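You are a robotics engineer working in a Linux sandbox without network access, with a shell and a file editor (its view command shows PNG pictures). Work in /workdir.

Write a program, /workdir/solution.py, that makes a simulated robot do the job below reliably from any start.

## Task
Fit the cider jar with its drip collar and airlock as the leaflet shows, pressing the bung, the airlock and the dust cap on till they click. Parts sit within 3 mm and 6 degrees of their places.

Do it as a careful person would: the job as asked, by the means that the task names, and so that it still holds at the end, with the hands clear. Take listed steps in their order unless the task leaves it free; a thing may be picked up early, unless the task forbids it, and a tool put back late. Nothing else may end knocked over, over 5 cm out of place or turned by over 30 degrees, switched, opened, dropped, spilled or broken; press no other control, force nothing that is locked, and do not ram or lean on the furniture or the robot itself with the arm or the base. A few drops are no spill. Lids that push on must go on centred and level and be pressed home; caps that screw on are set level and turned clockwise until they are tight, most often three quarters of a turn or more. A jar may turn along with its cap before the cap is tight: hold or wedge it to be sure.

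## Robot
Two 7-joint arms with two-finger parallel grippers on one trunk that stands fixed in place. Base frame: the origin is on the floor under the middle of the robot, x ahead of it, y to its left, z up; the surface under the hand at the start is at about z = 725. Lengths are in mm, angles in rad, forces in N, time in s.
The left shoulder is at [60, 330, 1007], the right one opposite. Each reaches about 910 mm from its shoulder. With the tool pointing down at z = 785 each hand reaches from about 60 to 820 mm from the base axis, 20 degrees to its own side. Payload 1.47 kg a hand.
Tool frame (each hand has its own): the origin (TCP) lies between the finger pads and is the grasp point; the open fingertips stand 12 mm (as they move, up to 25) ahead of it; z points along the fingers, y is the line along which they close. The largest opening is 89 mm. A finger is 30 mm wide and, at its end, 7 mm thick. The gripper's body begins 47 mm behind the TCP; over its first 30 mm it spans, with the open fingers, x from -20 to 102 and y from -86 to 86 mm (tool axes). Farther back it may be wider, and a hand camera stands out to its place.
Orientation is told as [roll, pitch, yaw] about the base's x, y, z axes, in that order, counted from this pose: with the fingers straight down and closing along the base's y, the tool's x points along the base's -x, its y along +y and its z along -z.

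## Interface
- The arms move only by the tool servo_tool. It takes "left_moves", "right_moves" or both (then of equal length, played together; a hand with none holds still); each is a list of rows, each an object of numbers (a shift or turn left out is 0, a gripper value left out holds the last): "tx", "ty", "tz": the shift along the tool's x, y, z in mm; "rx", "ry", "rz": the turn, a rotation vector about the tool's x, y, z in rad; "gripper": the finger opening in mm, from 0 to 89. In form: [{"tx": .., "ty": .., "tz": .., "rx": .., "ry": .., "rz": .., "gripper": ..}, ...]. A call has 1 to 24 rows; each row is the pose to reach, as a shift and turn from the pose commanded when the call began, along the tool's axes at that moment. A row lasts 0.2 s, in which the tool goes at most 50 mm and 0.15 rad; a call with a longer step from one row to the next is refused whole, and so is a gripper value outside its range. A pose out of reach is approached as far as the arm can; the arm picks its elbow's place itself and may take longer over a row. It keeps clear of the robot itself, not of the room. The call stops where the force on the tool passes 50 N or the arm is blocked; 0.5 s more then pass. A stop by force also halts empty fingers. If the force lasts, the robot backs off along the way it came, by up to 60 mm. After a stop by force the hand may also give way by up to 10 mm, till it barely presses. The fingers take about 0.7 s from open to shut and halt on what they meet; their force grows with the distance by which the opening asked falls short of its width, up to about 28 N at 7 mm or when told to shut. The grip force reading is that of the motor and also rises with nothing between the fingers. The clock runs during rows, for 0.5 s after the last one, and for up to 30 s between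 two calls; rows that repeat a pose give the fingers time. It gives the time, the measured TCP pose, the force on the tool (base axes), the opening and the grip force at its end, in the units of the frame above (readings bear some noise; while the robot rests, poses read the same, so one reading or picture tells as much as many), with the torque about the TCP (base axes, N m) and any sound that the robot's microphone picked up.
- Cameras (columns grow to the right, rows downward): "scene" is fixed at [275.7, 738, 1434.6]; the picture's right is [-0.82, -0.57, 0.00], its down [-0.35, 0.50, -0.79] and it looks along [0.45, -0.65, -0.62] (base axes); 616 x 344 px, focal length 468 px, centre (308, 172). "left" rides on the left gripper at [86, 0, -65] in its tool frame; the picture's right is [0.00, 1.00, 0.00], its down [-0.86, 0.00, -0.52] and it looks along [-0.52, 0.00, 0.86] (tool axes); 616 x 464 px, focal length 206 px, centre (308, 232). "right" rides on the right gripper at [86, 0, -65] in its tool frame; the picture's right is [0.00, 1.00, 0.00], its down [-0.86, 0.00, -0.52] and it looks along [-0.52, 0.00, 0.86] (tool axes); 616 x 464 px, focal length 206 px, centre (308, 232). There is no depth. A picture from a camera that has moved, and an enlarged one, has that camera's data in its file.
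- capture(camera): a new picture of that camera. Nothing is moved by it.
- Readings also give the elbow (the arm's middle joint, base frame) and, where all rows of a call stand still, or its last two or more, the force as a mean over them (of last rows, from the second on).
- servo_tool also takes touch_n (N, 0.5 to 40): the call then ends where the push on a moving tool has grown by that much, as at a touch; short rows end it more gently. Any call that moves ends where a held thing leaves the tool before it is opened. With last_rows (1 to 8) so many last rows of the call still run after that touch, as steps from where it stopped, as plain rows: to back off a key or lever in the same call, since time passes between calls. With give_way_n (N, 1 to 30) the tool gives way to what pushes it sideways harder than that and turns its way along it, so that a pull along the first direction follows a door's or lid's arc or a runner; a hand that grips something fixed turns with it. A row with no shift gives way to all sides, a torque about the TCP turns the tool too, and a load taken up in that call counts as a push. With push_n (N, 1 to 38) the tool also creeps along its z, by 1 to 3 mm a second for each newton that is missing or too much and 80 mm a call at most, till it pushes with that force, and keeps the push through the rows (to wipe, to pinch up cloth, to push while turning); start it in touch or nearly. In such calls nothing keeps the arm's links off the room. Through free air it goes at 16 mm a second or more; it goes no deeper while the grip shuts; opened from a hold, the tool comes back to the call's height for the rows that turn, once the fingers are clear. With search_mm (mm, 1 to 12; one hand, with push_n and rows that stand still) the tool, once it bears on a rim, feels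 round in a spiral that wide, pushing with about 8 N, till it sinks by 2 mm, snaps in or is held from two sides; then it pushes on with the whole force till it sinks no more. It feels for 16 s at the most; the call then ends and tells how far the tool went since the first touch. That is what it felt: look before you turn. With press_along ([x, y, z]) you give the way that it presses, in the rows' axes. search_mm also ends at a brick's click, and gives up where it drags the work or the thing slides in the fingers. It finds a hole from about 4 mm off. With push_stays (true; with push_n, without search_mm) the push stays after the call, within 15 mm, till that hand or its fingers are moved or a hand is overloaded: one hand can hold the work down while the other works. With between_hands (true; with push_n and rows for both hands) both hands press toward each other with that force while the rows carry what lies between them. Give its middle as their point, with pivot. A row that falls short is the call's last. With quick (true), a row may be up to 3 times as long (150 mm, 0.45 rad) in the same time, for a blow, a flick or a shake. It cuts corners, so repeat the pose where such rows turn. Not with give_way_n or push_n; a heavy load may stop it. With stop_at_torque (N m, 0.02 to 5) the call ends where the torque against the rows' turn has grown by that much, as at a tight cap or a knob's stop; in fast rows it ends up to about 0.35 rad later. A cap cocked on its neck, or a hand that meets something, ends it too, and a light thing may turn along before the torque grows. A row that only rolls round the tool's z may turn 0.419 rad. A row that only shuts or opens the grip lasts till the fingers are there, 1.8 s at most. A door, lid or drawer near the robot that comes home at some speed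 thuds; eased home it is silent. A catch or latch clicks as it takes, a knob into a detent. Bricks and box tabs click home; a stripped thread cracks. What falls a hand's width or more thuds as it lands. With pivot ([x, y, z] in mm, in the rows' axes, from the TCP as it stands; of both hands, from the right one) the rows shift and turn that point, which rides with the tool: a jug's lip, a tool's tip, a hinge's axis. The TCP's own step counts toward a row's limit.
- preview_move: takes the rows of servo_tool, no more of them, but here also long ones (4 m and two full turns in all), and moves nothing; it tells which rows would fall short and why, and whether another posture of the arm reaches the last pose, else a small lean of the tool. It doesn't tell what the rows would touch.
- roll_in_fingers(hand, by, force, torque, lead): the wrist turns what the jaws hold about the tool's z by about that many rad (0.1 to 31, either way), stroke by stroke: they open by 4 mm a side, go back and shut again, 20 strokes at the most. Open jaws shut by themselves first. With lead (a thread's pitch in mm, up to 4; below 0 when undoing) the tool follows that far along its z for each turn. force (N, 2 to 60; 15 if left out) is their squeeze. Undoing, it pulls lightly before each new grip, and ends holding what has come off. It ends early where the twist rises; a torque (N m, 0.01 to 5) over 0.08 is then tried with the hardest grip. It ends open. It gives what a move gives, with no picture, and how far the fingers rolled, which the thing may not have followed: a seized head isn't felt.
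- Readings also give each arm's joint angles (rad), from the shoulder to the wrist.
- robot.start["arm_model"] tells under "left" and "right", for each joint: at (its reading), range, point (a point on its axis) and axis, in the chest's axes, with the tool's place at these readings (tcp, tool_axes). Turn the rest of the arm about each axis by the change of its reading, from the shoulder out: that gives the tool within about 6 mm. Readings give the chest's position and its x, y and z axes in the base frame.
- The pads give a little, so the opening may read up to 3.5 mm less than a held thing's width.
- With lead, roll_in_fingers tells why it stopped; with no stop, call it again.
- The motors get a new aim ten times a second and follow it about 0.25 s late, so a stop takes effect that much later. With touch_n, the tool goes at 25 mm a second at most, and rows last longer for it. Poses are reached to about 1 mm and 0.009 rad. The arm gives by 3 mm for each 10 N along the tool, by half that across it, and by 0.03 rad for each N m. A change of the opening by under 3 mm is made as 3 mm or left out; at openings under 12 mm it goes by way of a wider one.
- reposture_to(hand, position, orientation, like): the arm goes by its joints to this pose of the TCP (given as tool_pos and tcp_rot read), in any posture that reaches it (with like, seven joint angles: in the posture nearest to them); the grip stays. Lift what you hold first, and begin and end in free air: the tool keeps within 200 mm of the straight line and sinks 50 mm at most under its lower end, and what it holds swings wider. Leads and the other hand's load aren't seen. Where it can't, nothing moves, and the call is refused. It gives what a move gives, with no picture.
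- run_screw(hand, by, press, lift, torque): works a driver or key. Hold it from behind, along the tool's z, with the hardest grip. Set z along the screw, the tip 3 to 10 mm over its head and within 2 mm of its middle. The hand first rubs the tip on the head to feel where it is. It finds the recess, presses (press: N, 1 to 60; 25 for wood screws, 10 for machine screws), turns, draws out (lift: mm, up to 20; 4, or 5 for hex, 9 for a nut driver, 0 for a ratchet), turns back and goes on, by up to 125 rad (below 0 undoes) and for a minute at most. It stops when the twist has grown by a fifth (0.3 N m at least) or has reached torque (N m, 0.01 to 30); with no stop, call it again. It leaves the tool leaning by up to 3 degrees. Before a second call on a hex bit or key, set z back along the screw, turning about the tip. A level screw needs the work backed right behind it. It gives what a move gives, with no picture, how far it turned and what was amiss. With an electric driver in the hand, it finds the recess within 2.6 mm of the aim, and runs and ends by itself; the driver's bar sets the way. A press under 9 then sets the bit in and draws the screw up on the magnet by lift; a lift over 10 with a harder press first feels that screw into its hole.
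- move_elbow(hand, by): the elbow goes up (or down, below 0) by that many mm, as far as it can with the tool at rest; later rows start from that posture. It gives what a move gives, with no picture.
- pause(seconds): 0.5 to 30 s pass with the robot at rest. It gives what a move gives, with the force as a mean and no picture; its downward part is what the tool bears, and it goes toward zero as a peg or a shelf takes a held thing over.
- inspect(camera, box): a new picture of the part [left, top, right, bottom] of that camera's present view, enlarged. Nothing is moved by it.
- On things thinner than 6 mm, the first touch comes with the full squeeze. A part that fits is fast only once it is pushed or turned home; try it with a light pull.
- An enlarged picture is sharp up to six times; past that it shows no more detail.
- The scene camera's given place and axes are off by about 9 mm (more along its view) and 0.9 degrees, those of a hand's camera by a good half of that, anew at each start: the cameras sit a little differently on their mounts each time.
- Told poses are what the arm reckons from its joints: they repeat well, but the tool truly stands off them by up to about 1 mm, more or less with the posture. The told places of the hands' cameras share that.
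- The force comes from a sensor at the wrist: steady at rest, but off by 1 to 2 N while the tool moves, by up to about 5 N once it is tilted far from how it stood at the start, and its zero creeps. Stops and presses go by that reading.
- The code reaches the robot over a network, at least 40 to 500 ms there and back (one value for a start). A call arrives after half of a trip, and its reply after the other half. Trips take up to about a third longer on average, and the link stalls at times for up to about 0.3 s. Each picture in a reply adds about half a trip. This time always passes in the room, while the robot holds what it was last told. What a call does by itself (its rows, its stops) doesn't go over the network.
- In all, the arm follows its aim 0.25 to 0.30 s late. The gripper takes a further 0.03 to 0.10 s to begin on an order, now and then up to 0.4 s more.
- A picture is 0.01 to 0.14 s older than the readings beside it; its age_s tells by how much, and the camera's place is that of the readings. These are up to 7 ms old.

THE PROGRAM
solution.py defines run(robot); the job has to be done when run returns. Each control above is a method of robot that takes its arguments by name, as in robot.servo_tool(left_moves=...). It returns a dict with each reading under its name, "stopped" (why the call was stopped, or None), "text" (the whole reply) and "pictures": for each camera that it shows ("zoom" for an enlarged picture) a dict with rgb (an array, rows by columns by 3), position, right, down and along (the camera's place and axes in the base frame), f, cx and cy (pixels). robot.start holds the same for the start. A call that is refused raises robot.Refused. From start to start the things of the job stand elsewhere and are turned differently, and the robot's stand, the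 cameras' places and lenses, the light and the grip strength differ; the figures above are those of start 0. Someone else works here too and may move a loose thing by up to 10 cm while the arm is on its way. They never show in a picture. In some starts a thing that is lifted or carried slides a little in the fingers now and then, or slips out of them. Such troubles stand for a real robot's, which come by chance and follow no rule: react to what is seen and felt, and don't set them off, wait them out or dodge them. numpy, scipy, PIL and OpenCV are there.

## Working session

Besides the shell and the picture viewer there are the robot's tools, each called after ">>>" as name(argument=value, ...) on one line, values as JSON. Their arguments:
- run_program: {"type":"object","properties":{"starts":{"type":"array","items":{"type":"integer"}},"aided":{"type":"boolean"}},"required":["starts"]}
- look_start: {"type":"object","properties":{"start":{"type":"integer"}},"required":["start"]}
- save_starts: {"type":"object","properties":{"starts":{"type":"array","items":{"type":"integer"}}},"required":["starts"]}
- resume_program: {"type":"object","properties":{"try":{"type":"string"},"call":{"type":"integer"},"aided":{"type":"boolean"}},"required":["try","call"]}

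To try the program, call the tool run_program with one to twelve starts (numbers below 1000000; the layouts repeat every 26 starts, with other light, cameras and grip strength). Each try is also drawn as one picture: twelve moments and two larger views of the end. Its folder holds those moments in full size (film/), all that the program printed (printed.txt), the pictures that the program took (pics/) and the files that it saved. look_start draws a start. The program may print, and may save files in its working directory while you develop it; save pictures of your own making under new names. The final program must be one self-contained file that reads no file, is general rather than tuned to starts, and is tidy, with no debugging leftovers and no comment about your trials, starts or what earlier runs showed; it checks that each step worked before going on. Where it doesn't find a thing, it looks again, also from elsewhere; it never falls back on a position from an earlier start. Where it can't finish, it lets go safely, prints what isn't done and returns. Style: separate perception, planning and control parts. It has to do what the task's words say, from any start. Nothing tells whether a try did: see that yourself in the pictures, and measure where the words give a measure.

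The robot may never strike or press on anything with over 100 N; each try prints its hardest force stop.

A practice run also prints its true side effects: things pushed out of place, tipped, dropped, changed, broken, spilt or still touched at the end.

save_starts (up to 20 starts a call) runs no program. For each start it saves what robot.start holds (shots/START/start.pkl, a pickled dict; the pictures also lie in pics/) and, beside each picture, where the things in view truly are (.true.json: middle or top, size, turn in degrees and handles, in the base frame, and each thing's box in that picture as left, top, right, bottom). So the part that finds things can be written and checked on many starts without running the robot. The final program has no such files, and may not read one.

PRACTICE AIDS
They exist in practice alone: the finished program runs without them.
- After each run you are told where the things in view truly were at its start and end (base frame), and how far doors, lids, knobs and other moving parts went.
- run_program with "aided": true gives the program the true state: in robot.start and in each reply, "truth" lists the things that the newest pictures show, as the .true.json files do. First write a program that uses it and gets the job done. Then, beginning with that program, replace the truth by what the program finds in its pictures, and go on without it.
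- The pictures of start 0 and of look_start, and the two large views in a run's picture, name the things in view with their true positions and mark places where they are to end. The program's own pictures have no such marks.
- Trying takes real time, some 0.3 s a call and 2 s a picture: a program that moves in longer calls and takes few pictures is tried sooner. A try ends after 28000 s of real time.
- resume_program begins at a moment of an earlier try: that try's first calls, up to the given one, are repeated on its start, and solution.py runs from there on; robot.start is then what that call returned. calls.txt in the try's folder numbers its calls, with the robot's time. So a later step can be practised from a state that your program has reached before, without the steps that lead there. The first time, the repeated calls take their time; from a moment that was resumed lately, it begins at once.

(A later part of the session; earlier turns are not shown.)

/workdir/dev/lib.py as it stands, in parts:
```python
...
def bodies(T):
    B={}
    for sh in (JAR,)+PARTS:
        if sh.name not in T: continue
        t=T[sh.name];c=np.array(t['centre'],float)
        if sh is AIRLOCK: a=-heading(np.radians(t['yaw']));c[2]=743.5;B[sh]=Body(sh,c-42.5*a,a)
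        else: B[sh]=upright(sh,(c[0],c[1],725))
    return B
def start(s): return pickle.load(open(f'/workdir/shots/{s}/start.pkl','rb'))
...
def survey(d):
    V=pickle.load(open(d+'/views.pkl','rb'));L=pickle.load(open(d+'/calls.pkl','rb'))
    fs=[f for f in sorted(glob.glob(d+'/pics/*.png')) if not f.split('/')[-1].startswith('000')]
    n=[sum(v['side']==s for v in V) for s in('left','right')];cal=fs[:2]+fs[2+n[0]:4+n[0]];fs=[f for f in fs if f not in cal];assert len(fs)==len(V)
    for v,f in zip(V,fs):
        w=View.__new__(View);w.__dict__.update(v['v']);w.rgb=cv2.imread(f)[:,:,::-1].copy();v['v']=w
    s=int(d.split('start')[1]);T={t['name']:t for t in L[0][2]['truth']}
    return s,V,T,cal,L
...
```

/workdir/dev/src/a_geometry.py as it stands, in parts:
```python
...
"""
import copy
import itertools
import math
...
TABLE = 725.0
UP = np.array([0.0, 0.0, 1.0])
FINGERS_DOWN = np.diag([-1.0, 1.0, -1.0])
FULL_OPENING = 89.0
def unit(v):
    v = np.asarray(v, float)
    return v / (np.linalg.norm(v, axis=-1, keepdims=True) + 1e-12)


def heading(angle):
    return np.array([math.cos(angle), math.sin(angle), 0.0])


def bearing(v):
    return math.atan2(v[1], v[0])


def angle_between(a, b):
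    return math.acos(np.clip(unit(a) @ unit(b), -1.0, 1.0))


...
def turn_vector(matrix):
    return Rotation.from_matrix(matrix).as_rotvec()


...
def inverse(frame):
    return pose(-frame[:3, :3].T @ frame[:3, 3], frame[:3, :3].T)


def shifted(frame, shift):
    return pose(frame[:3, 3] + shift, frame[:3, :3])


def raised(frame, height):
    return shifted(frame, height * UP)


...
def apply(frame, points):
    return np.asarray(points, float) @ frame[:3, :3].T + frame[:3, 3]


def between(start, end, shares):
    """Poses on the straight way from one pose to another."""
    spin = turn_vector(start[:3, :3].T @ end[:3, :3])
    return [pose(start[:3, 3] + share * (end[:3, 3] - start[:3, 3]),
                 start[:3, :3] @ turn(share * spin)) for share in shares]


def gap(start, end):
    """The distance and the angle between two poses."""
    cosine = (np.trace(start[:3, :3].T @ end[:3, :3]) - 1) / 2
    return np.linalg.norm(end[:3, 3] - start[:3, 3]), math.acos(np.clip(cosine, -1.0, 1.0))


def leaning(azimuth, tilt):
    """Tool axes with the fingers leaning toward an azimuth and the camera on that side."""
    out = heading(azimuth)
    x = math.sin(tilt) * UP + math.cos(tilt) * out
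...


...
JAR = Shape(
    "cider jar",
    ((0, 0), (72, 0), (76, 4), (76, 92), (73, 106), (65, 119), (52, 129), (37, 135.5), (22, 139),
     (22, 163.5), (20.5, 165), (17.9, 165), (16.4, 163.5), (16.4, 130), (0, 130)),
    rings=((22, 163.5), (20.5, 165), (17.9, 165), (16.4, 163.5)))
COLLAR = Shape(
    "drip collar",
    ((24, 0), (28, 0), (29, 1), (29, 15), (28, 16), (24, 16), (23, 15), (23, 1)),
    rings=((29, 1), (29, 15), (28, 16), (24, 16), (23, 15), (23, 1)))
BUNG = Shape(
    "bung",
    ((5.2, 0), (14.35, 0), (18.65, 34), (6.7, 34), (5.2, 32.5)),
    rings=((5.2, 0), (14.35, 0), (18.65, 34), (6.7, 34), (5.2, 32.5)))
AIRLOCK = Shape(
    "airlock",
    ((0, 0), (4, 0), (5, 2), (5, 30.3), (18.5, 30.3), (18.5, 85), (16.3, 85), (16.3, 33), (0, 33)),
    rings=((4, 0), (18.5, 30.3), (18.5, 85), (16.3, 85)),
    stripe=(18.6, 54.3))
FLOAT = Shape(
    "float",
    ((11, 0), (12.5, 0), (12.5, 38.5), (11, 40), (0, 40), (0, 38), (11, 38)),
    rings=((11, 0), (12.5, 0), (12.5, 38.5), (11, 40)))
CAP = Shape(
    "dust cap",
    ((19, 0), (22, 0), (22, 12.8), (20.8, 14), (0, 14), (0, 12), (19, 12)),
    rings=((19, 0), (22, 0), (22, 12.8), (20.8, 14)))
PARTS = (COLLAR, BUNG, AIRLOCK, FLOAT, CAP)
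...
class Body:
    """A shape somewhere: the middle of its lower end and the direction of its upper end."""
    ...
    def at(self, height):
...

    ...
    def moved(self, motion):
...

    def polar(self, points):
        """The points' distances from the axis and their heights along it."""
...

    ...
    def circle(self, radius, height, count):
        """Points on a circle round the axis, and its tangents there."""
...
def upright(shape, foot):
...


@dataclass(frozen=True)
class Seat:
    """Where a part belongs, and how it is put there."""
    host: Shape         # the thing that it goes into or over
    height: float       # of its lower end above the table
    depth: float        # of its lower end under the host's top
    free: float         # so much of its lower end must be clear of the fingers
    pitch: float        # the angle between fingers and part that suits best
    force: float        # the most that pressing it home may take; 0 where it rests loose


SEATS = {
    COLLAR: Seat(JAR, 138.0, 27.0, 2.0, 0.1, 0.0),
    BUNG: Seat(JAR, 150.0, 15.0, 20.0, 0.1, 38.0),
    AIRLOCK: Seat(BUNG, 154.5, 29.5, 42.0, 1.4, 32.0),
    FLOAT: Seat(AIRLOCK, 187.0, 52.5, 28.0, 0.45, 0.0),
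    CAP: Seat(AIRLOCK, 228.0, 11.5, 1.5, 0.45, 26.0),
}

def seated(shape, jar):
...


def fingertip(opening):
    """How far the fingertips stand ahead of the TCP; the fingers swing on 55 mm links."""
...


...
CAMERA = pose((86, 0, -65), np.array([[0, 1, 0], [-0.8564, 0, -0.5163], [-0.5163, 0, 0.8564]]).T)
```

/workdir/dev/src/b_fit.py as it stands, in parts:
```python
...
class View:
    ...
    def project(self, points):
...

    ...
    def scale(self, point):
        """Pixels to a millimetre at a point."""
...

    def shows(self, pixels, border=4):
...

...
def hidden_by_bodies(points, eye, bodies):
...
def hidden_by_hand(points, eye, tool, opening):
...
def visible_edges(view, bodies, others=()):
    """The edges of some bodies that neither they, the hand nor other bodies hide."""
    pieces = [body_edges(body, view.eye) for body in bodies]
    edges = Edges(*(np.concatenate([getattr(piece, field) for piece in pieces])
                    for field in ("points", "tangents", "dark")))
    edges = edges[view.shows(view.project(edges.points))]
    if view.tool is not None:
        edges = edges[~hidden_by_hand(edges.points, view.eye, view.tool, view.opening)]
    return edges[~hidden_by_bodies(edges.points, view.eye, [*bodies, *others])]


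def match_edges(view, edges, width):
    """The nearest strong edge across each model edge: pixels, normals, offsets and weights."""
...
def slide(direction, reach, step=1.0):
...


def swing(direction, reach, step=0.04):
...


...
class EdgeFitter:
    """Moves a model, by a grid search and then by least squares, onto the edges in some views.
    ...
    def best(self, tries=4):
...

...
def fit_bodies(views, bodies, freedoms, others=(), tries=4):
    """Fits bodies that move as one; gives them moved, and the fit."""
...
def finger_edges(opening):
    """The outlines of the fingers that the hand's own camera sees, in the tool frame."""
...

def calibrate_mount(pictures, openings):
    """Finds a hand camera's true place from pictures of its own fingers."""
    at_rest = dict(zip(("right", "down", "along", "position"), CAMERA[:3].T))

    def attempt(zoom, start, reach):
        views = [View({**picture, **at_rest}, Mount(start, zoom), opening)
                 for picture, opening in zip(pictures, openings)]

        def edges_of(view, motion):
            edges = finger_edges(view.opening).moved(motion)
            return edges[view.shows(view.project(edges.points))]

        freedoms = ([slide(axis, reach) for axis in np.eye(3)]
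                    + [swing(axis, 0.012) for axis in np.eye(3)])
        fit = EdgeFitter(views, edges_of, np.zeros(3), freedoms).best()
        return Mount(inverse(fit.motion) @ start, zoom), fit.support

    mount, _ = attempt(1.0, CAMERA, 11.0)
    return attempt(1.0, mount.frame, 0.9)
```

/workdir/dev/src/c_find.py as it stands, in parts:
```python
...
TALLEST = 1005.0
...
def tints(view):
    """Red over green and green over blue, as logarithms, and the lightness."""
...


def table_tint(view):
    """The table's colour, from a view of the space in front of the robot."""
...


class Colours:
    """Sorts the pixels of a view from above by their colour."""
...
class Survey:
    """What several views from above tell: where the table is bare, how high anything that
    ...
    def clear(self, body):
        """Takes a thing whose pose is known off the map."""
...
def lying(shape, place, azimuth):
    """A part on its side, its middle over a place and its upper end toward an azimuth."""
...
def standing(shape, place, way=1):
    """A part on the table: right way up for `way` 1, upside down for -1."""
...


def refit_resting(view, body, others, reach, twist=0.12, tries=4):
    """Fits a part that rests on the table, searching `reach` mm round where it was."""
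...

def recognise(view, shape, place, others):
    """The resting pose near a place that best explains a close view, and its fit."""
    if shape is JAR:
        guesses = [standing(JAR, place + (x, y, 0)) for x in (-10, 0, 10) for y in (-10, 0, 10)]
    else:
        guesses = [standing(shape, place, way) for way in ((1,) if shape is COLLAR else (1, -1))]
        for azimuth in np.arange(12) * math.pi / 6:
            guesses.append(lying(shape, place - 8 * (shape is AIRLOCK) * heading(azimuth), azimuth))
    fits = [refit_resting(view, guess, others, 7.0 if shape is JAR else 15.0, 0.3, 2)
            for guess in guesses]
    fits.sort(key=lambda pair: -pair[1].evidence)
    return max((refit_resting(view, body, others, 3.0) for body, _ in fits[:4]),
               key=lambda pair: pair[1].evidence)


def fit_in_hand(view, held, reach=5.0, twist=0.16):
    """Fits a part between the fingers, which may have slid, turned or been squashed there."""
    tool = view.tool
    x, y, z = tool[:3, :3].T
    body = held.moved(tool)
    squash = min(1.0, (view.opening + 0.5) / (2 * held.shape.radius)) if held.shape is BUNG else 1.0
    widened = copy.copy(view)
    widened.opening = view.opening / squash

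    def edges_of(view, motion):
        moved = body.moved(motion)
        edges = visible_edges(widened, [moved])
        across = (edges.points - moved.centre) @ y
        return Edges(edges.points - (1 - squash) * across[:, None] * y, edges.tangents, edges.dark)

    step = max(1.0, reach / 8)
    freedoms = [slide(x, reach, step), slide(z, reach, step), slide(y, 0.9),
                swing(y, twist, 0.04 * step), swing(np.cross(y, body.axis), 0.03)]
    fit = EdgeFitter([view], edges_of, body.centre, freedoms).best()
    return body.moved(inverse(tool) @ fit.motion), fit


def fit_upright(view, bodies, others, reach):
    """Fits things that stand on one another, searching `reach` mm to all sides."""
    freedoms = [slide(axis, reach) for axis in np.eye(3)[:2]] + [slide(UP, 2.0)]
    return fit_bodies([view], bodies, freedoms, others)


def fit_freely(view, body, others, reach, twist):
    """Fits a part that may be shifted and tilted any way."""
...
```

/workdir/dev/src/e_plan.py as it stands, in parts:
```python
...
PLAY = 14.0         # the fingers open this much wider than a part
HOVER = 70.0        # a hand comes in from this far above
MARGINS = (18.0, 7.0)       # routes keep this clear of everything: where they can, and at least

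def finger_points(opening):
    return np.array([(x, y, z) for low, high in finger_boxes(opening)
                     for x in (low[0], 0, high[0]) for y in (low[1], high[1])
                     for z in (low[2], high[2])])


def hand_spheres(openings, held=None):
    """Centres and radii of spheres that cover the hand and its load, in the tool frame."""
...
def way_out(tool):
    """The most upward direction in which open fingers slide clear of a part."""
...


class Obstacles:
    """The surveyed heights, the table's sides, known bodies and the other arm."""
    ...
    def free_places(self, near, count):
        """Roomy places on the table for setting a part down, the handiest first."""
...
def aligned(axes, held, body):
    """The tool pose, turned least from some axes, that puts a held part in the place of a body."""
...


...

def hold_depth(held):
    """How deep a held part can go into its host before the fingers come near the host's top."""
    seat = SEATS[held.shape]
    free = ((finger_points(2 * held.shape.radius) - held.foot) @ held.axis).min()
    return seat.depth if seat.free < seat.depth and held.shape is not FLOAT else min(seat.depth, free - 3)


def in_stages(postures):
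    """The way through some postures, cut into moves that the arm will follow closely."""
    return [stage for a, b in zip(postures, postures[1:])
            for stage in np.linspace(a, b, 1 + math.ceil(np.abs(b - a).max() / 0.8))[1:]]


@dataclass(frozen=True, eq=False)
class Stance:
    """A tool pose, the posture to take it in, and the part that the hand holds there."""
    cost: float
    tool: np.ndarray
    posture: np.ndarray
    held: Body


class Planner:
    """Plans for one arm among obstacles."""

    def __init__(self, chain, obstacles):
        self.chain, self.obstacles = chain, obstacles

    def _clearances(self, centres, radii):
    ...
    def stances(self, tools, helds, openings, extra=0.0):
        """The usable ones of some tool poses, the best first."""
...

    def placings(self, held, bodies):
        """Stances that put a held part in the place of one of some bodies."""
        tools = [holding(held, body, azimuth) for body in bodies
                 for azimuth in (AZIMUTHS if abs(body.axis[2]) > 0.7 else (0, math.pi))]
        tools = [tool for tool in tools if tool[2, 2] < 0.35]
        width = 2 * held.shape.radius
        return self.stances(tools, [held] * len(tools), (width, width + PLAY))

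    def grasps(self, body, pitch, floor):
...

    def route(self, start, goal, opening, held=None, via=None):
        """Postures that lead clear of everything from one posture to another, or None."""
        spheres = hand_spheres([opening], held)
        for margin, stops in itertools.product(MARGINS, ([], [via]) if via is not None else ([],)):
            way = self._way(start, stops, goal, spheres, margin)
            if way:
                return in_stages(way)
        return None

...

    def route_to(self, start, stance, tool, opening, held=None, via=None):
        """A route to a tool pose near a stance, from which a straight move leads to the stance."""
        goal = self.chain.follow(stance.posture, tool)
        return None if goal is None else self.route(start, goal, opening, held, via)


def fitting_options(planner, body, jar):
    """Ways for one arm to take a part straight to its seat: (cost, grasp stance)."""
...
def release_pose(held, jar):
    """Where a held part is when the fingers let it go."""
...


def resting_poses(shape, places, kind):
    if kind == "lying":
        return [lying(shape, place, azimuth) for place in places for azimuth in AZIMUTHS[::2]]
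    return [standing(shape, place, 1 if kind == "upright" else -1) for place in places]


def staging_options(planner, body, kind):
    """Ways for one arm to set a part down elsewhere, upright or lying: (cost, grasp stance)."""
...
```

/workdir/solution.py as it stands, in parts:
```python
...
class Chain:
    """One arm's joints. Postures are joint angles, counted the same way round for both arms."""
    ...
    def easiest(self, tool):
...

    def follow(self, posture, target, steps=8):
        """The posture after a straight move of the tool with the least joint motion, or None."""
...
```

```bash
cd /workdir; python3 - <<'E'
p='/workdir/dev/src/b_fit.py';s=open(p).read()
s=s.replace('''@dataclass(frozen=True)
class Mount:
    """How a hand camera truly sits on its hand."""
    frame: np.ndarray
    zoom: float = 1.0


class View:
    """A picture and the camera that took it."""

    def __init__(self, picture, mount=None, opening=None):
        told = pose(picture["position"],
                    np.column_stack([picture["right"], picture["down"], picture["along"]]))
        self.tool = None if mount is None else told @ inverse(CAMERA)
        self.frame = told if mount is None else self.tool @ mount.frame
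        self.eye = self.frame[:3, 3]
        self.f = picture["f"] * (1.0 if mount is None else mount.zoom)
''','''CAMERA_KEYS = ("right", "down", "along", "position")


def taken_from(picture, tool):
    """A hand camera's picture with the camera data that it would have at another tool pose."""
    return {**picture, **dict(zip(CAMERA_KEYS, (tool @ CAMERA)[:3].T))}


class View:
    """A picture from a hand camera, whose true pose in the tool frame is `mount`."""

    def __init__(self, picture, mount, opening):
        told = np.column_stack([picture[key] for key in CAMERA_KEYS])
        self.tool = pose(told[:, 3], told[:, :3]) @ inverse(CAMERA)
        self.frame = self.tool @ mount
        self.eye = self.frame[:3, 3]
        self.f = picture["f"]
''')
s=s.replace('''    if view.tool is not None:
        edges = edges[~hidden_by_hand(edges.points, view.eye, view.tool, view.opening)]
''','''    edges = edges[~hidden_by_hand(edges.points, view.eye, view.tool, view.opening)]
''')
a=s.index('def calibrate_mount')
s=s[:a]+'''def calibrate_mount(pictures, openings):
    """Finds a hand camera's true pose from pictures of its own fingers; gives it and the fit."""
    def edges_of(view, motion):
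        edges = finger_edges(view.opening).moved(motion)
        return edges[view.shows(view.project(edges.points))]

    mount = CAMERA
    for reach in (11.0, 0.9):
        views = [View(taken_from(picture, pose()), mount, opening)
                 for picture, opening in zip(pictures, openings)]
        freedoms = ([slide(axis, reach) for axis in np.eye(3)]
                    + [swing(axis, 0.012) for axis in np.eye(3)])
        fit = EdgeFitter(views, edges_of, np.zeros(3), freedoms).best()
        mount = inverse(fit.motion) @ mount
    return mount, fit


'''
open(p,'w').write(s)

p='/workdir/dev/src/c_find.py';s=open(p).read()
a=s.index('def recognise(');b=s.index('def fit_in_hand')
s=s[:a]+'''def best_of(fits):
    return max(fits, key=lambda pair: pair[1].evidence)


def recognise_part(view, shape, place, others):
    """The resting pose near a place that best explains a close view, and its fit."""
    guesses = [standing(shape, place, way) for way in ((1,) if shape is COLLAR else (1, -1))]
    for azimuth in np.arange(12) * math.pi / 6:
        guesses.append(lying(shape, place - 8 * (shape is AIRLOCK) * heading(azimuth), azimuth))
    fits = [refit_resting(view, guess, others, 15.0, 0.3, 2) for guess in guesses]
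    fits.sort(key=lambda pair: -pair[1].evidence)
    return best_of(refit_resting(view, body, others, 3.0) for body, _ in fits[:4])


def recognise_jar(view, place, loads):
    """The jar near a place, bearing one of some sets of parts, and its fit."""
    fits = []
    for parts, x, y in itertools.product(loads, (-11, 0, 11), (-11, 0, 11)):
        jar = standing(JAR, place + (x, y, 0))
        fits.append(fit_upright(view, [seated(shape, jar) for shape in (JAR, *parts)], [], 7.0, 2))
    (jar, *_), fit = best_of(fits)
    return standing(JAR, jar.foot), fit


def recognise_on_jar(view, home, others):
    """A part in its seat or caught above it, and its fit."""
    found = fit_freely(view, home, others, 4.0, 0.1)
    if found[1].support > 0.7:
        return found
    heights = np.linspace(0, SEATS[home.shape].depth, 4)[1:]
    caught = [fit_freely(view, upright(home.shape, home.at(height)), others, 12.0, 0.45)
              for height in heights]
    return best_of([found, *caught])


'''+s[b:]
s=s.replace('''def fit_upright(view, bodies, others, reach):
    """Fits things that stand on one another, searching `reach` mm to all sides."""
    freedoms = [slide(axis, reach) for axis in np.eye(3)[:2]] + [slide(UP, 2.0)]
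    return fit_bodies([view], bodies, freedoms, others)
''','''def fit_upright(view, bodies, others, reach, tries=4):
    """Fits things that stand on one another, searching `reach` mm to all sides."""
    freedoms = [slide(axis, reach) for axis in np.eye(3)[:2]] + [slide(UP, 2.0, 3.0)]
    return fit_bodies([view], bodies, freedoms, others, tries)
''')
open(p,'w').write(s)

p='/workdir/dev/src/e_plan.py';s=open(p).read()
a=s.index('def hold_depth');b=s.index('def in_stages')
s=s[:a]+'''def hold_depth(held):
    """How deep the fingers take a part into its host, or over it."""
    if held.shape is FLOAT:
        free = ((finger_points(2 * FLOAT.radius) - held.foot) @ held.axis).min()
        return float(np.clip(free - 3, 12, 30))
    return SEATS[held.shape].depth - 3 * (held.shape is CAP)


def pressing_holds(shape):
    """An opening, and a part's poses in the tool frame, for pressing on it from above.

    The cap is pressed in its middle with one corner of a fingertip, so that no lever acts on the
    bung; the other parts are pressed on their rims with both fingertips."""
    if shape is CAP:
        contacts = [((-14.6, side * 6.6, fingertip(0) - 0.4), unit((0.94, -0.2 * side, -0.26)))
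                    for side in (1, -1)]
        return 0.0, [Body(shape, point - shape.height * axis, axis) for point, axis in contacts]
    opening = 28.0 if shape is AIRLOCK else 14.0
    return opening, [Body(shape, (fingertip(opening) + shape.height) * UP, -UP)]


'''+s[b:]
s=s.replace('''    def placings(self, held, bodies):
        """Stances that put a held part in the place of one of some bodies."""
''','''    def placings(self, held, bodies, openings=None):
        """Stances that put a held part in the place of one of some bodies."""
''')
s=s.replace('''        return self.stances(tools, [held] * len(tools), (width, width + PLAY))
''','''        return self.stances(tools, [held] * len(tools), openings or (width, width + PLAY))
''')
s=s.replace('''    held: Body

''','''    held: Body

    @property
    def body(self):
        return self.held.moved(self.tool)

''')
s=s.replace('''    def __init__(self, chain, obstacles):
        self.chain, self.obstacles = chain, obstacles
''','''    def __init__(self, chain, obstacles):
        self.chain, self.obstacles = chain, obstacles
''')
s=s.replace('''    def route(self, start, goal, opening, held=None, via=None):''','''    def route(self, start, goal, opening, held=None):''')
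s=s.replace('''        for margin, stops in itertools.product(MARGINS, ([], [via]) if via is not None else ([],)):
''','''        for margin, stops in itertools.product(MARGINS, ([], [post(self.chain, LOOKOUTS[0])])):
''')
s=s.replace('''    def route_to(self, start, stance, tool, opening, held=None, via=None):''','''    def route_to(self, start, stance, tool, opening, held=None):''')
s=s.replace('''self.route(start, goal, opening, held, via)''','''self.route(start, goal, opening, held)''')
s=s.replace('''

def finger_points''','''PARK = (300, 340, 1110, 0.2)        # x, y to the arm's own side, z and the tool's tilt
LOOKOUTS = ((430, 340, 1080, 0.54), (780, 330, 1070, 0.6), (760, 80, 1070, 0.6),
            (430, 110, 1080, 0.54))


@lru_cache
def post(chain, spot):
    """An arm's posture for a spot high above the table."""
    x, y, z, tilt = spot
    return chain.easiest(pose((x, y * chain.outward, z), leaning(0, tilt)))


def parked_spheres(chain):
    """Centres and radii of spheres that cover a parked arm and its hand."""
    posture = post(chain, PARK)
    arm, (centres, radii) = chain.spheres(posture), hand_spheres([FULL_OPENING])
    return (np.vstack([arm[0], apply(chain.tool(posture), [*centres[radii > 0], (0, 0, -10)])]),
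            np.concatenate([arm[1], radii[radii > 0], [55]]))


def finger_points''',1)
open(p,'w').write(s)
E
cat > dev/src/f_hand.py <<'E'

# ======================================================================================
# Control: one arm with its gripper and camera
# ======================================================================================

class Setback(Exception):
    """A step did not go as planned."""


class Hand:
    """Carries out moves and takes pictures; raises Setback where a move is cut short."""

    def __init__(self, robot, side):
        self.robot, self.side = robot, side
        self.chain = Chain(robot.start["arm_model"][side], robot.start["chest position"])
        self.reply = robot.start
        self.mount = CAMERA
        self.bias = pose()              # the tool as pictures place it, against the readings
        self.free_force = np.zeros(3)
        self.held = None                # the part between the fingers, in the tool frame
        self.sounds = ""

    def reading(self, name):
        return np.array(self.reply[f"{self.side}_{name}"], float)

    @property
    def pose(self):
        axes = Rotation.from_euler("xyz", self.reading("tcp_rot")).as_matrix() @ FINGERS_DOWN
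        return pose(self.reading("tool_pos"), axes) @ self.bias

    @property
    def posture(self):
        return self.reading("joint angles") * self.chain.signs

    @property
    def opening(self):
        return float(self.reading("gripper_width"))

    def _call(self, control, **arguments):
        """Runs a control of the robot; tells whether it ended at a touch that was asked for."""
        try:
            self.reply = control(**arguments)
        except self.robot.Refused as refusal:
            raise Setback(f"a move was refused: {refusal}") from refusal
        self.sounds += self.reply.get("heard") or ""
        if self.held and self.opening < 2 * self.held.shape.radius - 6:
            self.held = None
            raise Setback("it left the fingers")
        reason = self.reply["stopped"]
        if reason and "as much as was asked" not in reason:
            raise Setback(reason)
        return bool(reason)

    def _servo(self, rows, **options):
        return self._call(self.robot.servo_tool, **{f"{self.side}_moves": rows}, **options)

    @staticmethod
    def _row(shift, spin=(0.0, 0.0, 0.0)):
        return dict(zip(("tx", "ty", "tz", "rx", "ry", "rz"), map(float, (*shift, *spin))))

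    def travel(self, postures):
        self.bias = pose()
        for posture in postures:
            tool = self.chain.tool(posture)
            angles = Rotation.from_matrix(tool[:3, :3] @ FINGERS_DOWN).as_euler("xyz")
            self._call(self.robot.reposture_to, hand=self.side, position=tool[:3, 3].tolist(),
                       orientation=angles.tolist(), like=(posture * self.chain.signs).tolist())

    def move(self, target, stride=15.0, touch=None):
        """Goes straight to a pose, `stride` mm to a row; tells whether a touch ended the move."""
        distance, angle = gap(self.pose, target)
        count = max(1, math.ceil(distance / stride), math.ceil(angle / 0.06))
        if count > 22:
            middle, = between(self.pose, target, [0.5])
            return self.move(middle, stride, touch) or self.move(target, stride, touch)
        change = inverse(self.pose) @ target
        shares = [*np.arange(1, count) / count, 1, 1, 1]
        rows = [self._row(share * change[:3, 3], share * turn_vector(change[:3, :3]))
                for share in shares]
        return self._servo(rows, **({"touch_n": touch} if touch else {}))

    def withdraw(self, distance=HOVER):
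        self.move(shifted(self.pose, distance * way_out(self.pose)))

    def nudge(self, shift):
        """Shifts the pose last asked for, in base axes; gives the push on the tool at the end."""
        self._servo([self._row(np.asarray(shift, float) @ self.pose[:3, :3])] * 3)
        return self.reading("mean force") - self.free_force

    def tare(self):
        """Takes the present force as that of free air, and starts to listen anew."""
        self.free_force = self.free_force + self.nudge((0, 0, 0))
        self.sounds = ""

    def push(self, floor, limit):
        """Pushes down in steps, giving way sideways, till a click, a height or a force."""
        force = self.nudge((0, 0, 0))
        for _ in range(60):
            if self.heard("snap", "pop") or self.pose[2, 3] < floor or force[2] > limit:
                break
            force = self.nudge((*(0.2 * force[:2]), -1.5))

    def ease(self):
        """Gives way till the tool bears on nothing."""
        force = self.nudge((0, 0, 0))
        for _ in range(12):
            if np.linalg.norm(force) < 2.5:
                break
            force = self.nudge(force * (0.2, 0.2, 0.33))

    def heard(self, *sounds):
        return any(sound in self.sounds for sound in sounds)

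    def grip(self, opening):
        self._servo([{"gripper": float(np.clip(opening, 0, FULL_OPENING))}])

    def grasp(self, held):
        width = 2 * held.shape.radius
        self.grip(width - 9)
        if not width - 6 < self.opening < width + 2.5:
            self.grip(width + PLAY)
            raise Setback("the fingers did not close on it")
        self.held = held

    def release(self):
        width, self.held = 2 * self.held.shape.radius, None
        self.grip(width + PLAY)

    def view(self):
        return self._seen(self.robot.capture(camera=self.side)["pictures"][self.side])

    def close_view(self, point, size):
        """An enlarged view of about `size` mm round a point."""
        return self._seen(self._enlarged(point, size))

    def outlook(self, tool):
        """A view that tells what lies in sight from a tool pose, without a true picture."""
        picture = taken_from(self.robot.start["pictures"][self.side], tool)
        return View(picture, self.mount, self.opening)

    def _seen(self, picture):
        view = View(picture, self.mount, self.opening + 0.1)
        self.bias = self.bias @ inverse(self.pose) @ view.tool
        return view

    def _enlarged(self, point, size):
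        whole = self.outlook(self.pose)
        height = whole.size[1]
        half = whole.size / height * np.clip(size * whole.scale(point) / 2, height / 14, height / 2 - 1)
        centre = np.clip(whole.project(point), half, whole.size - half)
        box = [int(edge) for edge in (*(centre - half), *(centre + half))]
        return self.robot.inspect(camera=self.side, box=box)["pictures"]["zoom"]

    def calibrate(self):
        """Finds where the camera truly sits; tells whether the pictures bore that out."""
        pictures, openings = [], []
        for opening in (25, 70):
            self.grip(opening)
            pictures.append(self._enlarged(apply(self.pose, (0, 0, 5)), max(65, opening + 15)))
            openings.append(self.opening + 0.1)
        self.mount, fit = calibrate_mount(pictures, openings)
        return fit.support > 0.55

E
cat > dev/src/g_bench.py <<'E'

# ======================================================================================
# Control: both arms at the bench, and what they know of it
# ======================================================================================

SURE = 15.0         # the evidence that a fit needs to be believed


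class Bench:
    """Sends one arm at a time over the table, the other one parked, and finds things with it."""

    def __init__(self, robot):
        self.hands = [Hand(robot, side) for side in ("left", "right")]
        self.tints = {}
        self.survey = None
        self.jar = None
        self.fitted = []

    @property
    def stack(self):
        """The jar and the parts that are home on it."""
        return [seated(shape, self.jar) for shape in (JAR, *self.fitted)] if self.jar else []

    @property
    def carrier(self):
        return next((hand for hand in self.hands if hand.held), None)

    def other(self, hand):
        return self.hands[hand is self.hands[0]]

    def planner(self, hand, *bodies):
        spheres = parked_spheres(self.other(hand).chain)
        return Planner(hand.chain, Obstacles(self.survey, [*self.stack, *bodies], spheres))

    def go_to_spot(self, hand, spot):
        goal = post(hand.chain, spot)
        if np.abs(hand.posture - goal).max() < 0.1:
            return
        if spot is not PARK:
            self.go_to_spot(self.other(hand), PARK)
        route = self.survey and self.planner(hand).route(hand.posture, goal, hand.opening, hand.held)
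        if not route and hand.pose[2, 3] < TALLEST + 35:
            hand.move(raised(hand.pose, TALLEST + 45 - hand.pose[2, 3]), touch=8)
        hand.travel(route or in_stages([hand.posture, goal]))

    def go_near(self, hand, stance, tool, opening, *bodies):
        """Travels to a tool pose near a stance; tells whether there was a way."""
        route = self.planner(hand, *bodies).route_to(hand.posture, stance, tool, opening, hand.held)
        if route is None:
            return False
        self.go_to_spot(self.other(hand), PARK)
        if not hand.held:
            hand.grip(opening)
        hand.travel(route)
        return True

    def park(self):
        for hand in self.hands:
            self.go_to_spot(hand, PARK)

    def calibrate(self):
        self.park()
        for hand in self.hands:
            for spot in LOOKOUTS:
                self.go_to_spot(hand, spot)
                if hand.calibrate():
                    break

    def look_round(self):
        """Surveys the table from all lookouts and finds the jar."""
        sortings = []
        for hand in self.hands:
            for spot in LOOKOUTS:
                self.go_to_spot(hand, spot)
                if not hand.held and hand.opening < 65:
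                    hand.grip(70)
                view = hand.view()
                if hand not in self.tints:
                    self.tints[hand] = table_tint(view)
                sortings.append(Colours(view, self.tints[hand]))
        loose = PARTS[len(self.fitted) + bool(self.carrier):]
        self.survey, self.jar = Survey(sortings, loose), None
        loads = [PARTS[:len(self.fitted) + more] for more in (0, 1)]
        self.jar = self._search(JAR, lambda view, place: recognise_jar(view, place, loads))

    def find_on_table(self, shape):
        return self._search(shape, lambda view, place: recognise_part(view, shape, place, self.stack))

    def _search(self, shape, recognise):
        """Looks closely at a thing's likely places, from one lookout after another."""
        height = JAR.height + 8 * len(self.fitted) if shape is JAR else 15.0
        for rank, place in itertools.product(range(3), self.survey.places[shape]):
            point = np.append(place[:2], TABLE + height)
            hand, spot = self._lookouts(point)[rank]
            self.go_to_spot(hand, spot)
            body, fit = recognise(hand.close_view(point, 130), place)
            if fit.evidence > SURE:
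                self.survey.clear(body)
                return body
        raise Setback(f"the {shape.name} was not found")

    def _lookouts(self, point):
        """Pairs of hand and lookout, those with the best sight of a point first."""
        ring = upright(COLLAR, point).circle(32.0, 0.0, 16)[0]

        def drawback(choice):
            hand, spot = choice
            view = hand.outlook(hand.chain.tool(post(hand.chain, spot)))
            hidden = (~view.shows(view.project(ring), 20) | hidden_by_bodies(ring, view.eye, self.stack)
                      | hidden_by_hand(ring, view.eye, view.tool, view.opening))
            return np.linalg.norm(point - view.eye) + 600 * hidden.mean() + 200 * bool(hand.held)

        return sorted(itertools.product(self.hands, LOOKOUTS), key=drawback)

    def find_on_jar(self, shape, hand=None):
        """A part on the jar, or None: as a hand sees it from where it is, else from right above."""
        home = seated(shape, self.jar)
        if hand is None:
            hand = self._go_above(upright(shape, home.at(SEATS[shape].depth)))
        body, fit = recognise_on_jar(hand.close_view(home.top, 110), home, self.stack)
        return body if fit.evidence > SURE else None

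    def _go_above(self, body):
        sighted = Body(body.shape, np.array([25.0, 0.0, 60.0 + body.shape.height]), -UP)
        options = [(stance, hand) for hand in self.hands
                   for stance in self.planner(hand, body).placings(sighted, [body], (70.0,))[:2]]
        for stance, hand in sorted(options, key=lambda option: option[0].cost):
            if self.go_near(hand, stance, stance.tool, 70.0, body):
                return hand
        raise Setback("no arm gets above the jar")

E
cat > dev/src/h_job.py <<'E'

# ======================================================================================
# The job
# ======================================================================================

def view_size(shape):
    return max(2 * shape.radius, shape.height) + 40


class Job:
    """Fits the parts in the leaflet's order, and checks each before it goes on."""

    def __init__(self, robot):
        self.bench = Bench(robot)
        self.surveyed = False
        self.handled = set()
        self.clicked = set()

    def run(self):
        try:
            self.bench.calibrate()
            for shape in PARTS:
                if not self.fit(shape):
                    break
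                self.bench.fitted.append(shape)
            self.finish()
        except Setback as setback:
            print(f"Stopped: {setback}")
        missing = [shape.name for shape in PARTS if shape not in self.bench.fitted]
        print(f"Not fitted: {', '.join(missing)}." if missing else "All parts are fitted.")

    def fit(self, shape):
        """Takes the next step that a part needs till it is home; after a setback, looks afresh."""
        bench, body = self.bench, None
        for _ in range(30):
            try:
                if not self.surveyed:
                    bench.look_round()
                    self.surveyed = True
                if bench.carrier:
                    body = self.deliver(bench.carrier)
                elif body is None:
                    body = (shape in self.handled and bench.find_on_jar(shape)
                            or bench.find_on_table(shape))
                elif not self.in_seat(body):
                    body = self.fetch(body)
                elif SEATS[shape].force and shape not in self.clicked:
                    body = self.press(body)
                else:
                    return True
            except Setback as setback:
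                print(f"{shape.name}: {setback}")
                body, self.surveyed = None, False
                self.back_off()
        return False

    def in_seat(self, body):
        """Whether a part is home, or far enough in for pressing."""
        seat = SEATS[body.shape]
        aside, above = seated(body.shape, self.bench.jar).polar(body.centre)
        above -= body.shape.height / 2
        return aside < 5 and body.tilt < 0.2 and -7 < above < max(7, (seat.depth - 4) * bool(seat.force))

    def back_off(self):
        for hand in self.bench.hands:
            if hand.pose[2, 3] < TALLEST:
                with contextlib.suppress(Setback):
                    hand.withdraw(40)

    def finish(self):
        if self.bench.carrier:
            self.set_down(self.bench.carrier)
        self.bench.park()

    def fetch(self, body):
        """Picks a part up: so that it can be fitted, else so that it can be set down better."""
        bench = self.bench
        planners = [(hand, bench.planner(hand)) for hand in bench.hands]
        for kind in (None, *staging_kinds(body.shape)):
            options = [(cost, grasp, hand) for hand, planner in planners for cost, grasp in
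                       (staging_options(planner, body, kind) if kind
                        else fitting_options(planner, body, bench.jar))]
            for _, grasp, hand in sorted(options, key=lambda option: option[0])[:8]:
                hover = shifted(grasp.tool, HOVER * way_out(grasp.tool))
                if bench.go_near(hand, grasp, hover, 2 * body.shape.radius + PLAY, body):
                    return self.pick(hand, grasp)
        raise Setback("no arm can take it where it lies")

    def pick(self, hand, grasp):
        body = grasp.body
        for reach in (9.0, 3.0):
            view = hand.close_view(body.centre, view_size(body.shape))
            body, fit = refit_resting(view, body, self.bench.stack, reach)
            if fit.evidence < SURE:
                raise Setback("it is not where it was")
            tool = aligned(grasp.tool[:3, :3], grasp.held, body)
            if hand.move(tool, 5.0, touch=5):
                if gap(hand.pose, tool)[0] > 4:
                    raise Setback("the fingers met something on the way to it")
                hand.withdraw(2)
        self.handled.add(body.shape)
        hand.grasp(body.moved(inverse(hand.pose)))
        hand.withdraw()
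        self.check_hold(hand)

    def check_hold(self, hand, view=None):
        """Measures how the part sits between the fingers."""
        held = hand.held
        view = view or hand.close_view(apply(hand.pose, held.centre), view_size(held.shape))
        held, fit = fit_in_hand(view, hand.held)
        if fit.support < 0.7:
            held, fit = best_of([(held, fit), fit_in_hand(view, hand.held, 16.0, 0.6)])
        if fit.evidence < SURE:
            raise Setback("it can't be made out between the fingers")
        hand.held = held

    def deliver(self, hand):
        """Takes the held part to its seat, else back to the table; gives it as seen on the jar."""
        bench, shape = self.bench, hand.held.shape
        for _ in range(4):
            stance = self.approach_jar(hand)
            if stance is None:
                break
            self.check_hold(hand)
            tool = aligned(stance.tool[:3, :3], hand.held, stance.body)
            if self.insert(hand, stance):
                hand.release()
                hand.withdraw(55)
                return bench.find_on_jar(shape, hand)
        return self.set_down(hand)

    def approach_jar(self, hand):
        """Brings the held part over the jar so that its host is in sight; gives the last stance."""
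        bench, held = self.bench, hand.held
        host = [body for body in bench.stack if body.shape is SEATS[held.shape].host]
        for stance in bench.planner(hand).placings(held, [release_pose(held, bench.jar)])[:5]:
            back = -heading(bearing(stance.tool[:3, 0] + stance.tool[:3, 2]))
            above = raised(stance.tool, hold_depth(held) + 22)

            def sight(tool):
                others = [held.moved(tool), *(body for body in bench.stack if body.shape is not host[0].shape)]
                return len(visible_edges(hand.outlook(tool), host, others).points)

            for tool in sorted((shifted(above, step * back) for step in (0, 25, 50)), key=sight)[::-1]:
                if bench.go_near(hand, stance, tool, hand.opening):
                    return stance
        return None

    def sight_host(self, hand, view, host, reach):
        """Fits what the held part goes into; gives it and the fit."""
        shapes = {host.shape, JAR} if host.shape is BUNG else {host.shape}
        shift = pose(host.foot - seated(host.shape, self.bench.jar).foot)
        stack = sorted((body.moved(shift) for body in self.bench.stack),
                       key=lambda body: body.shape is not host.shape)
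        others = [hand.held.moved(view.tool), *(body for body in stack if body.shape not in shapes)]
        (host, *_), fit = fit_upright(view, [body for body in stack if body.shape in shapes], others, reach)
        return host, fit

    def insert(self, hand, stance):
        """Aims the held part at its host by sight and lowers it in; tells whether it went in."""
        bench, shape, axes = self.bench, hand.held.shape, stance.tool[:3, :3]
        seat = SEATS[shape]
        host = seated(seat.host, bench.jar)
        host, fit = self.sight_host(hand, hand.close_view(host.top, 90), host, 9.0)
        if fit.evidence < SURE:
            raise Setback("the jar is not where it was")
        if seat.host is not AIRLOCK:
            bench.jar = standing(JAR, host.foot)
        for height in (10.0, 4.0):
            tool = aligned(axes, hand.held, upright(shape, host.top + height * UP))
            if not self.usable(hand, stance, raised(tool, -height - hold_depth(hand.held))):
                return False
            if hand.move(tool, 5.0, touch=5):
                raise Setback("the hand met something above the jar")
            view = hand.close_view(apply(hand.pose, hand.held.at(shape.height / 3)), view_size(shape) + 10)
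            self.check_hold(hand, view)
            nearer, fit = self.sight_host(hand, view, host, 2.0)
            if fit.support > 0.7 and fit.evidence > SURE:
                host = nearer
        entry = aligned(axes, hand.held, upright(shape, host.top))
        hand.move(raised(entry, 4.0), 3.0)
        if self.lower(hand, entry[2, 3]):
            return True
        hand.move(raised(hand.pose, entry[2, 3] + 22 - hand.pose[2, 3]), 4.0)
        return False

    def usable(self, hand, stance, tool):
        """Whether a planned stance still serves, now that the part needs another tool pose."""
        width = 2 * hand.held.shape.radius
        return (gap(stance.tool, tool)[1] < 0.25 and hand.chain.follow(hand.posture, tool) is not None
                and bool(self.bench.planner(hand).stances([tool], [hand.held], (width, width + PLAY))))

    def lower(self, hand, mouth):
        """Lowers the held part by feel from where it enters its host, and presses it home."""
        shape = hand.held.shape
        floor = mouth - hold_depth(hand.held)
        hand.tare()
        beyond = 3 * (shape is COLLAR)
        if hand.move(raised(hand.pose, floor - beyond - hand.pose[2, 3]), 2.0, touch=3):
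            if mouth - 3.5 > hand.pose[2, 3] > floor + 4:
                hand.push(floor + 3, 10.0)
        inside = hand.pose[2, 3] < floor + 4.5 or hand.heard("snap")
        if inside and shape in (BUNG, AIRLOCK):
            hand.push(floor - 8, SEATS[shape].force)
        if hand.heard("snap"):
            self.clicked.add(shape)
        hand.ease()
        return inside

    def press(self, body):
        """Presses a part that lies in its seat till it clicks; gives it as seen afterwards."""
        bench, shape = self.bench, body.shape
        opening, holds = pressing_holds(shape)
        over = upright(shape, body.foot + 6 * UP)
        options = [(stance, hand) for hand in bench.hands for hold in holds
                   for stance in bench.planner(hand, body).placings(hold, [over], (opening,))[:3]]
        for stance, hand in sorted(options, key=lambda option: option[0].cost):
            if bench.go_near(hand, stance, raised(stance.tool, 35), opening, body):
                break
        else:
            raise Setback("no arm can press on it")
        body, fit = fit_freely(hand.close_view(body.top, 90), body, bench.stack, 4.0, 0.05)
        if fit.evidence < SURE:
            raise Setback("it is not where it was")
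        contact = aligned(stance.tool[:3, :3], stance.held, upright(shape, body.top - shape.height * UP))
        hand.move(raised(contact, 7), 5.0, touch=5)
        hand.tare()
        floor = contact[2, 3] - (body.foot[2] - seated(shape, bench.jar).foot[2]) - 10
        hand.move(raised(hand.pose, floor - hand.pose[2, 3]), 1.5, touch=2)
        hand.push(floor, SEATS[shape].force)
        if hand.heard("snap"):
            self.clicked.add(shape)
        hand.nudge(20 * UP)
        hand.move(raised(hand.pose, 35))
        return bench.find_on_jar(shape, hand)

    def set_down(self, hand):
        """Sets the held part down on a free place of the table."""
        bench, held = self.bench, hand.held
        planner = bench.planner(hand)
        places = planner.obstacles.free_places(hand.pose[:3, 3], 3)
        for kind in staging_kinds(held.shape):
            for stance in planner.placings(held, resting_poses(held.shape, places, kind))[:8]:
                if bench.go_near(hand, stance, raised(stance.tool, 45), hand.opening):
                    self.check_hold(hand)
                    tool = aligned(stance.tool[:3, :3], hand.held, stance.body)
                    hand.move(raised(tool, 12), 5.0, touch=5) or hand.move(raised(tool, -5), 2.0, touch=3)
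                    hand.release()
                    hand.withdraw()
                    self.surveyed = False
                    return None
        raise Setback("there is no way to set it down")


def run(robot):
    Job(robot).run()
E
python3 - <<'E'
p='/workdir/dev/src/e_plan.py';s=open(p).read()
s=s.replace('''def resting_poses(''','''def staging_kinds(shape):
    return ("lying",) if shape is AIRLOCK else ("upright", "lying")


def resting_poses(''')
open(p,'w').write(s)
p='/workdir/dev/src/a_geometry.py';s=open(p).read()
s=s.replace('import copy\n','import contextlib\nimport copy\n')
open(p,'w').write(s)
E
cat > dev/rec.py <<'E'


# ---------------------------------------------------------------- dev recorder
import pickle as _pickle, time as _time, sys as _sys
np.set_printoptions(precision=2, suppress=True, linewidth=190)
_LOG = []; _VIEWS = []; _OUT = open('trace.txt', 'w'); _T0 = _time.time()
def _say(*a): print('%3d' % (len(_LOG) - 1), *a, file=_OUT, flush=True)
_print = print
def print(*a, **k):
    _print(*a, **k)
    if not k: _say('!!!', *a)
class _Rec:
    def __init__(self, robot):
        self._r = robot; self.Refused = robot.Refused; self.start = robot.start
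        _LOG.append(('start', {}, robot.start))
    def __getattr__(self, name):
        f = getattr(self._r, name)
        def call(**kw):
            r = f(**kw); _LOG.append((name, kw, {**r, 'pictures': {k: {**p, 'rgb': None} for k, p in r.get('pictures', {}).items()}}))
            if r.get('heard') or r.get('stopped'): _say('    <<', r.get('heard') or '', (r.get('stopped') or '')[:60])
            return r
        return call
def _truth(shape):
    for _, _, r in _LOG[::-1][:1]:
        for t in r.get('truth', []):
            if t['name'] == shape.name: return np.array(t['centre'], float)
def _overlay(v, bs, others=()):
    im = v.rgb[:, :, ::-1].copy(); e = visible_edges(v, bs, others)
    if len(e.points):
        px, n, o, f = match_edges(v, e, 2.5)
        for u, oo, ff in zip(px, o, f): cv2.circle(im, tuple(np.round(u).astype(int)), 1, (0, 255, 0) if abs(oo) < 1 and ff > .6 else (0, 255, 255) if ff > .6 else (0, 0, 255), -1)
    return im
_DEPTH = [0]
def _wrapfit(name):
    f = globals()[name]
    def g(view, *a, **k):
        _DEPTH[0] += 1; t = _time.time()
        try: b, fit = f(view, *a, **k)
        finally: _DEPTH[0] -= 1
        if not _DEPTH[0]:
            bs = b if isinstance(b, list) else [b]; x = ''
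            if name == 'fit_in_hand':
                x = 'shift %s turn %.1f' % (b.centre - a[0].centre, math.degrees(angle_between(b.axis, a[0].axis))); bs = [b.moved(view.tool)]
            tr = _truth(bs[0].shape)
            _say('   ', name, bs[0].shape.name, bs[0].centre, bs[0].axis, 'sup %.2f n %d ev %.0f' % (fit.support, fit.count, fit.evidence), x, '' if tr is None else 'ERR %s' % (bs[0].centre - tr), '%.1fs' % (_time.time() - t))
            cv2.imwrite('o%03d_%s.jpg' % (len(_LOG) - 1, name), _overlay(view, bs))
        return b, fit
    globals()[name] = g
for _n in 'recognise_part recognise_jar recognise_on_jar refit_resting fit_in_hand fit_upright fit_freely'.split(): _wrapfit(_n)
def _wrapm(cls, name, post=None):
    f = getattr(cls, name)
    def g(self, *a, **k):
        if not post: _say(name, *[x.shape.name if isinstance(x, Body) else x.name if isinstance(x, Shape) else x.side if isinstance(x, Hand) else '' for x in a], 't=%.0f real %.0f' % (next(r['time_s'] for _, _, r in _LOG[::-1] if 'time_s' in r), _time.time() - _T0))
        r = f(self, *a, **k)
        if post: post(self, a, r)
        return r
    setattr(cls, name, g)
for _n in 'fetch pick deliver insert lower press set_down back_off finish'.split(): _wrapm(Job, _n)
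for _n in 'look_round find_on_jar find_on_table'.split(): _wrapm(Bench, _n)
_wrapm(Hand, 'nudge', lambda s, a, r: _say('      nudge', np.array(a[0], float), 'at', s.pose[:3, 3], 'F', r))
_wrapm(Hand, 'grip', lambda s, a, r: _say('      grip', s.side, '%.1f -> %.1f' % (a[0], s.opening), s.reading('grip_force')))
_wrapm(Hand, 'calibrate', lambda s, a, r: _say('calibrate', r, s.mount[:3, 3]))
_seen = Hand._seen
def _seen2(self, picture):
    v = _seen(self, picture); _VIEWS.append((len(_LOG) - 1, self.side, {a: b for a, b in v.__dict__.items() if a != 'rgb'})); return v
Hand._seen = _seen2
_run = run
def run(robot):
    try: _run(_Rec(robot))
    finally:
        _LOG[0] = ('start', {}, {**_LOG[0][2], 'pictures': {k: {**p, 'rgb': None} for k, p in _LOG[0][2]['pictures'].items()}})
        _pickle.dump(_LOG, open('calls.pkl', 'wb')); _pickle.dump(_VIEWS, open('views.pkl', 'wb'))
E
cat > dev/build.sh <<'E'
#!/bin/sh
cd /workdir; cat dev/src/*.py "$@" > solution.py; python3 -m py_compile solution.py && echo built
E
chmod +x dev/build.sh; dev/build.sh dev/rec.py
```

```text
built
```

>>> run_program(starts=[0], aided=true)

```text
start 0: the program ran to its end; ended at 1269 s after 789 calls; force stops 0; side effects: none; picture: runs/028_start0/film.png
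truly, at the start (base frame, mm): cider jar middle [676.0, 97.0, 807.0], turned -148.0 degrees; drip collar middle [602.0, 302.0, 733.0], turned 111.0 degrees; float middle [673.0, -53.0, 745.0], turned -167.0 degrees; bung middle [474.0, 170.0, 742.0], turned 153.0 degrees; airlock middle [808.0, -71.0, 743.0], turned -52.0 degrees; dust cap middle [521.0, -38.0, 732.0], turned 164.0 degrees
truly, at the end (base frame, mm): cider jar middle [676.0, 97.0, 807.0], turned -148.0 degrees; drip collar middle [676.0, 97.0, 871.0], turned 89.0 degrees; float middle [677.0, 98.0, 932.0], turned -142.0 degrees; bung middle [676.0, 97.0, 892.0], turned 141.0 degrees; airlock middle [676.0, 97.0, 922.0], turned -102.0 degrees; dust cap middle [676.0, 97.0, 961.0], turned 165.0 degrees
dust cap: it is not where it was
dust cap: it is not where it was
dust cap: it is not where it was
dust cap: it is not where it was
dust cap: it is not where it was
dust cap: it is not where it was
dust cap: it is not where it was
dust cap: it is not where it was
dust cap: it is not where it was
dust cap: it is not where it was
dust cap: it is not where it was
dust cap: it is not where it was
dust cap: it is not where it was
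dust cap: it is not where it was
Not fitted: dust cap.
```

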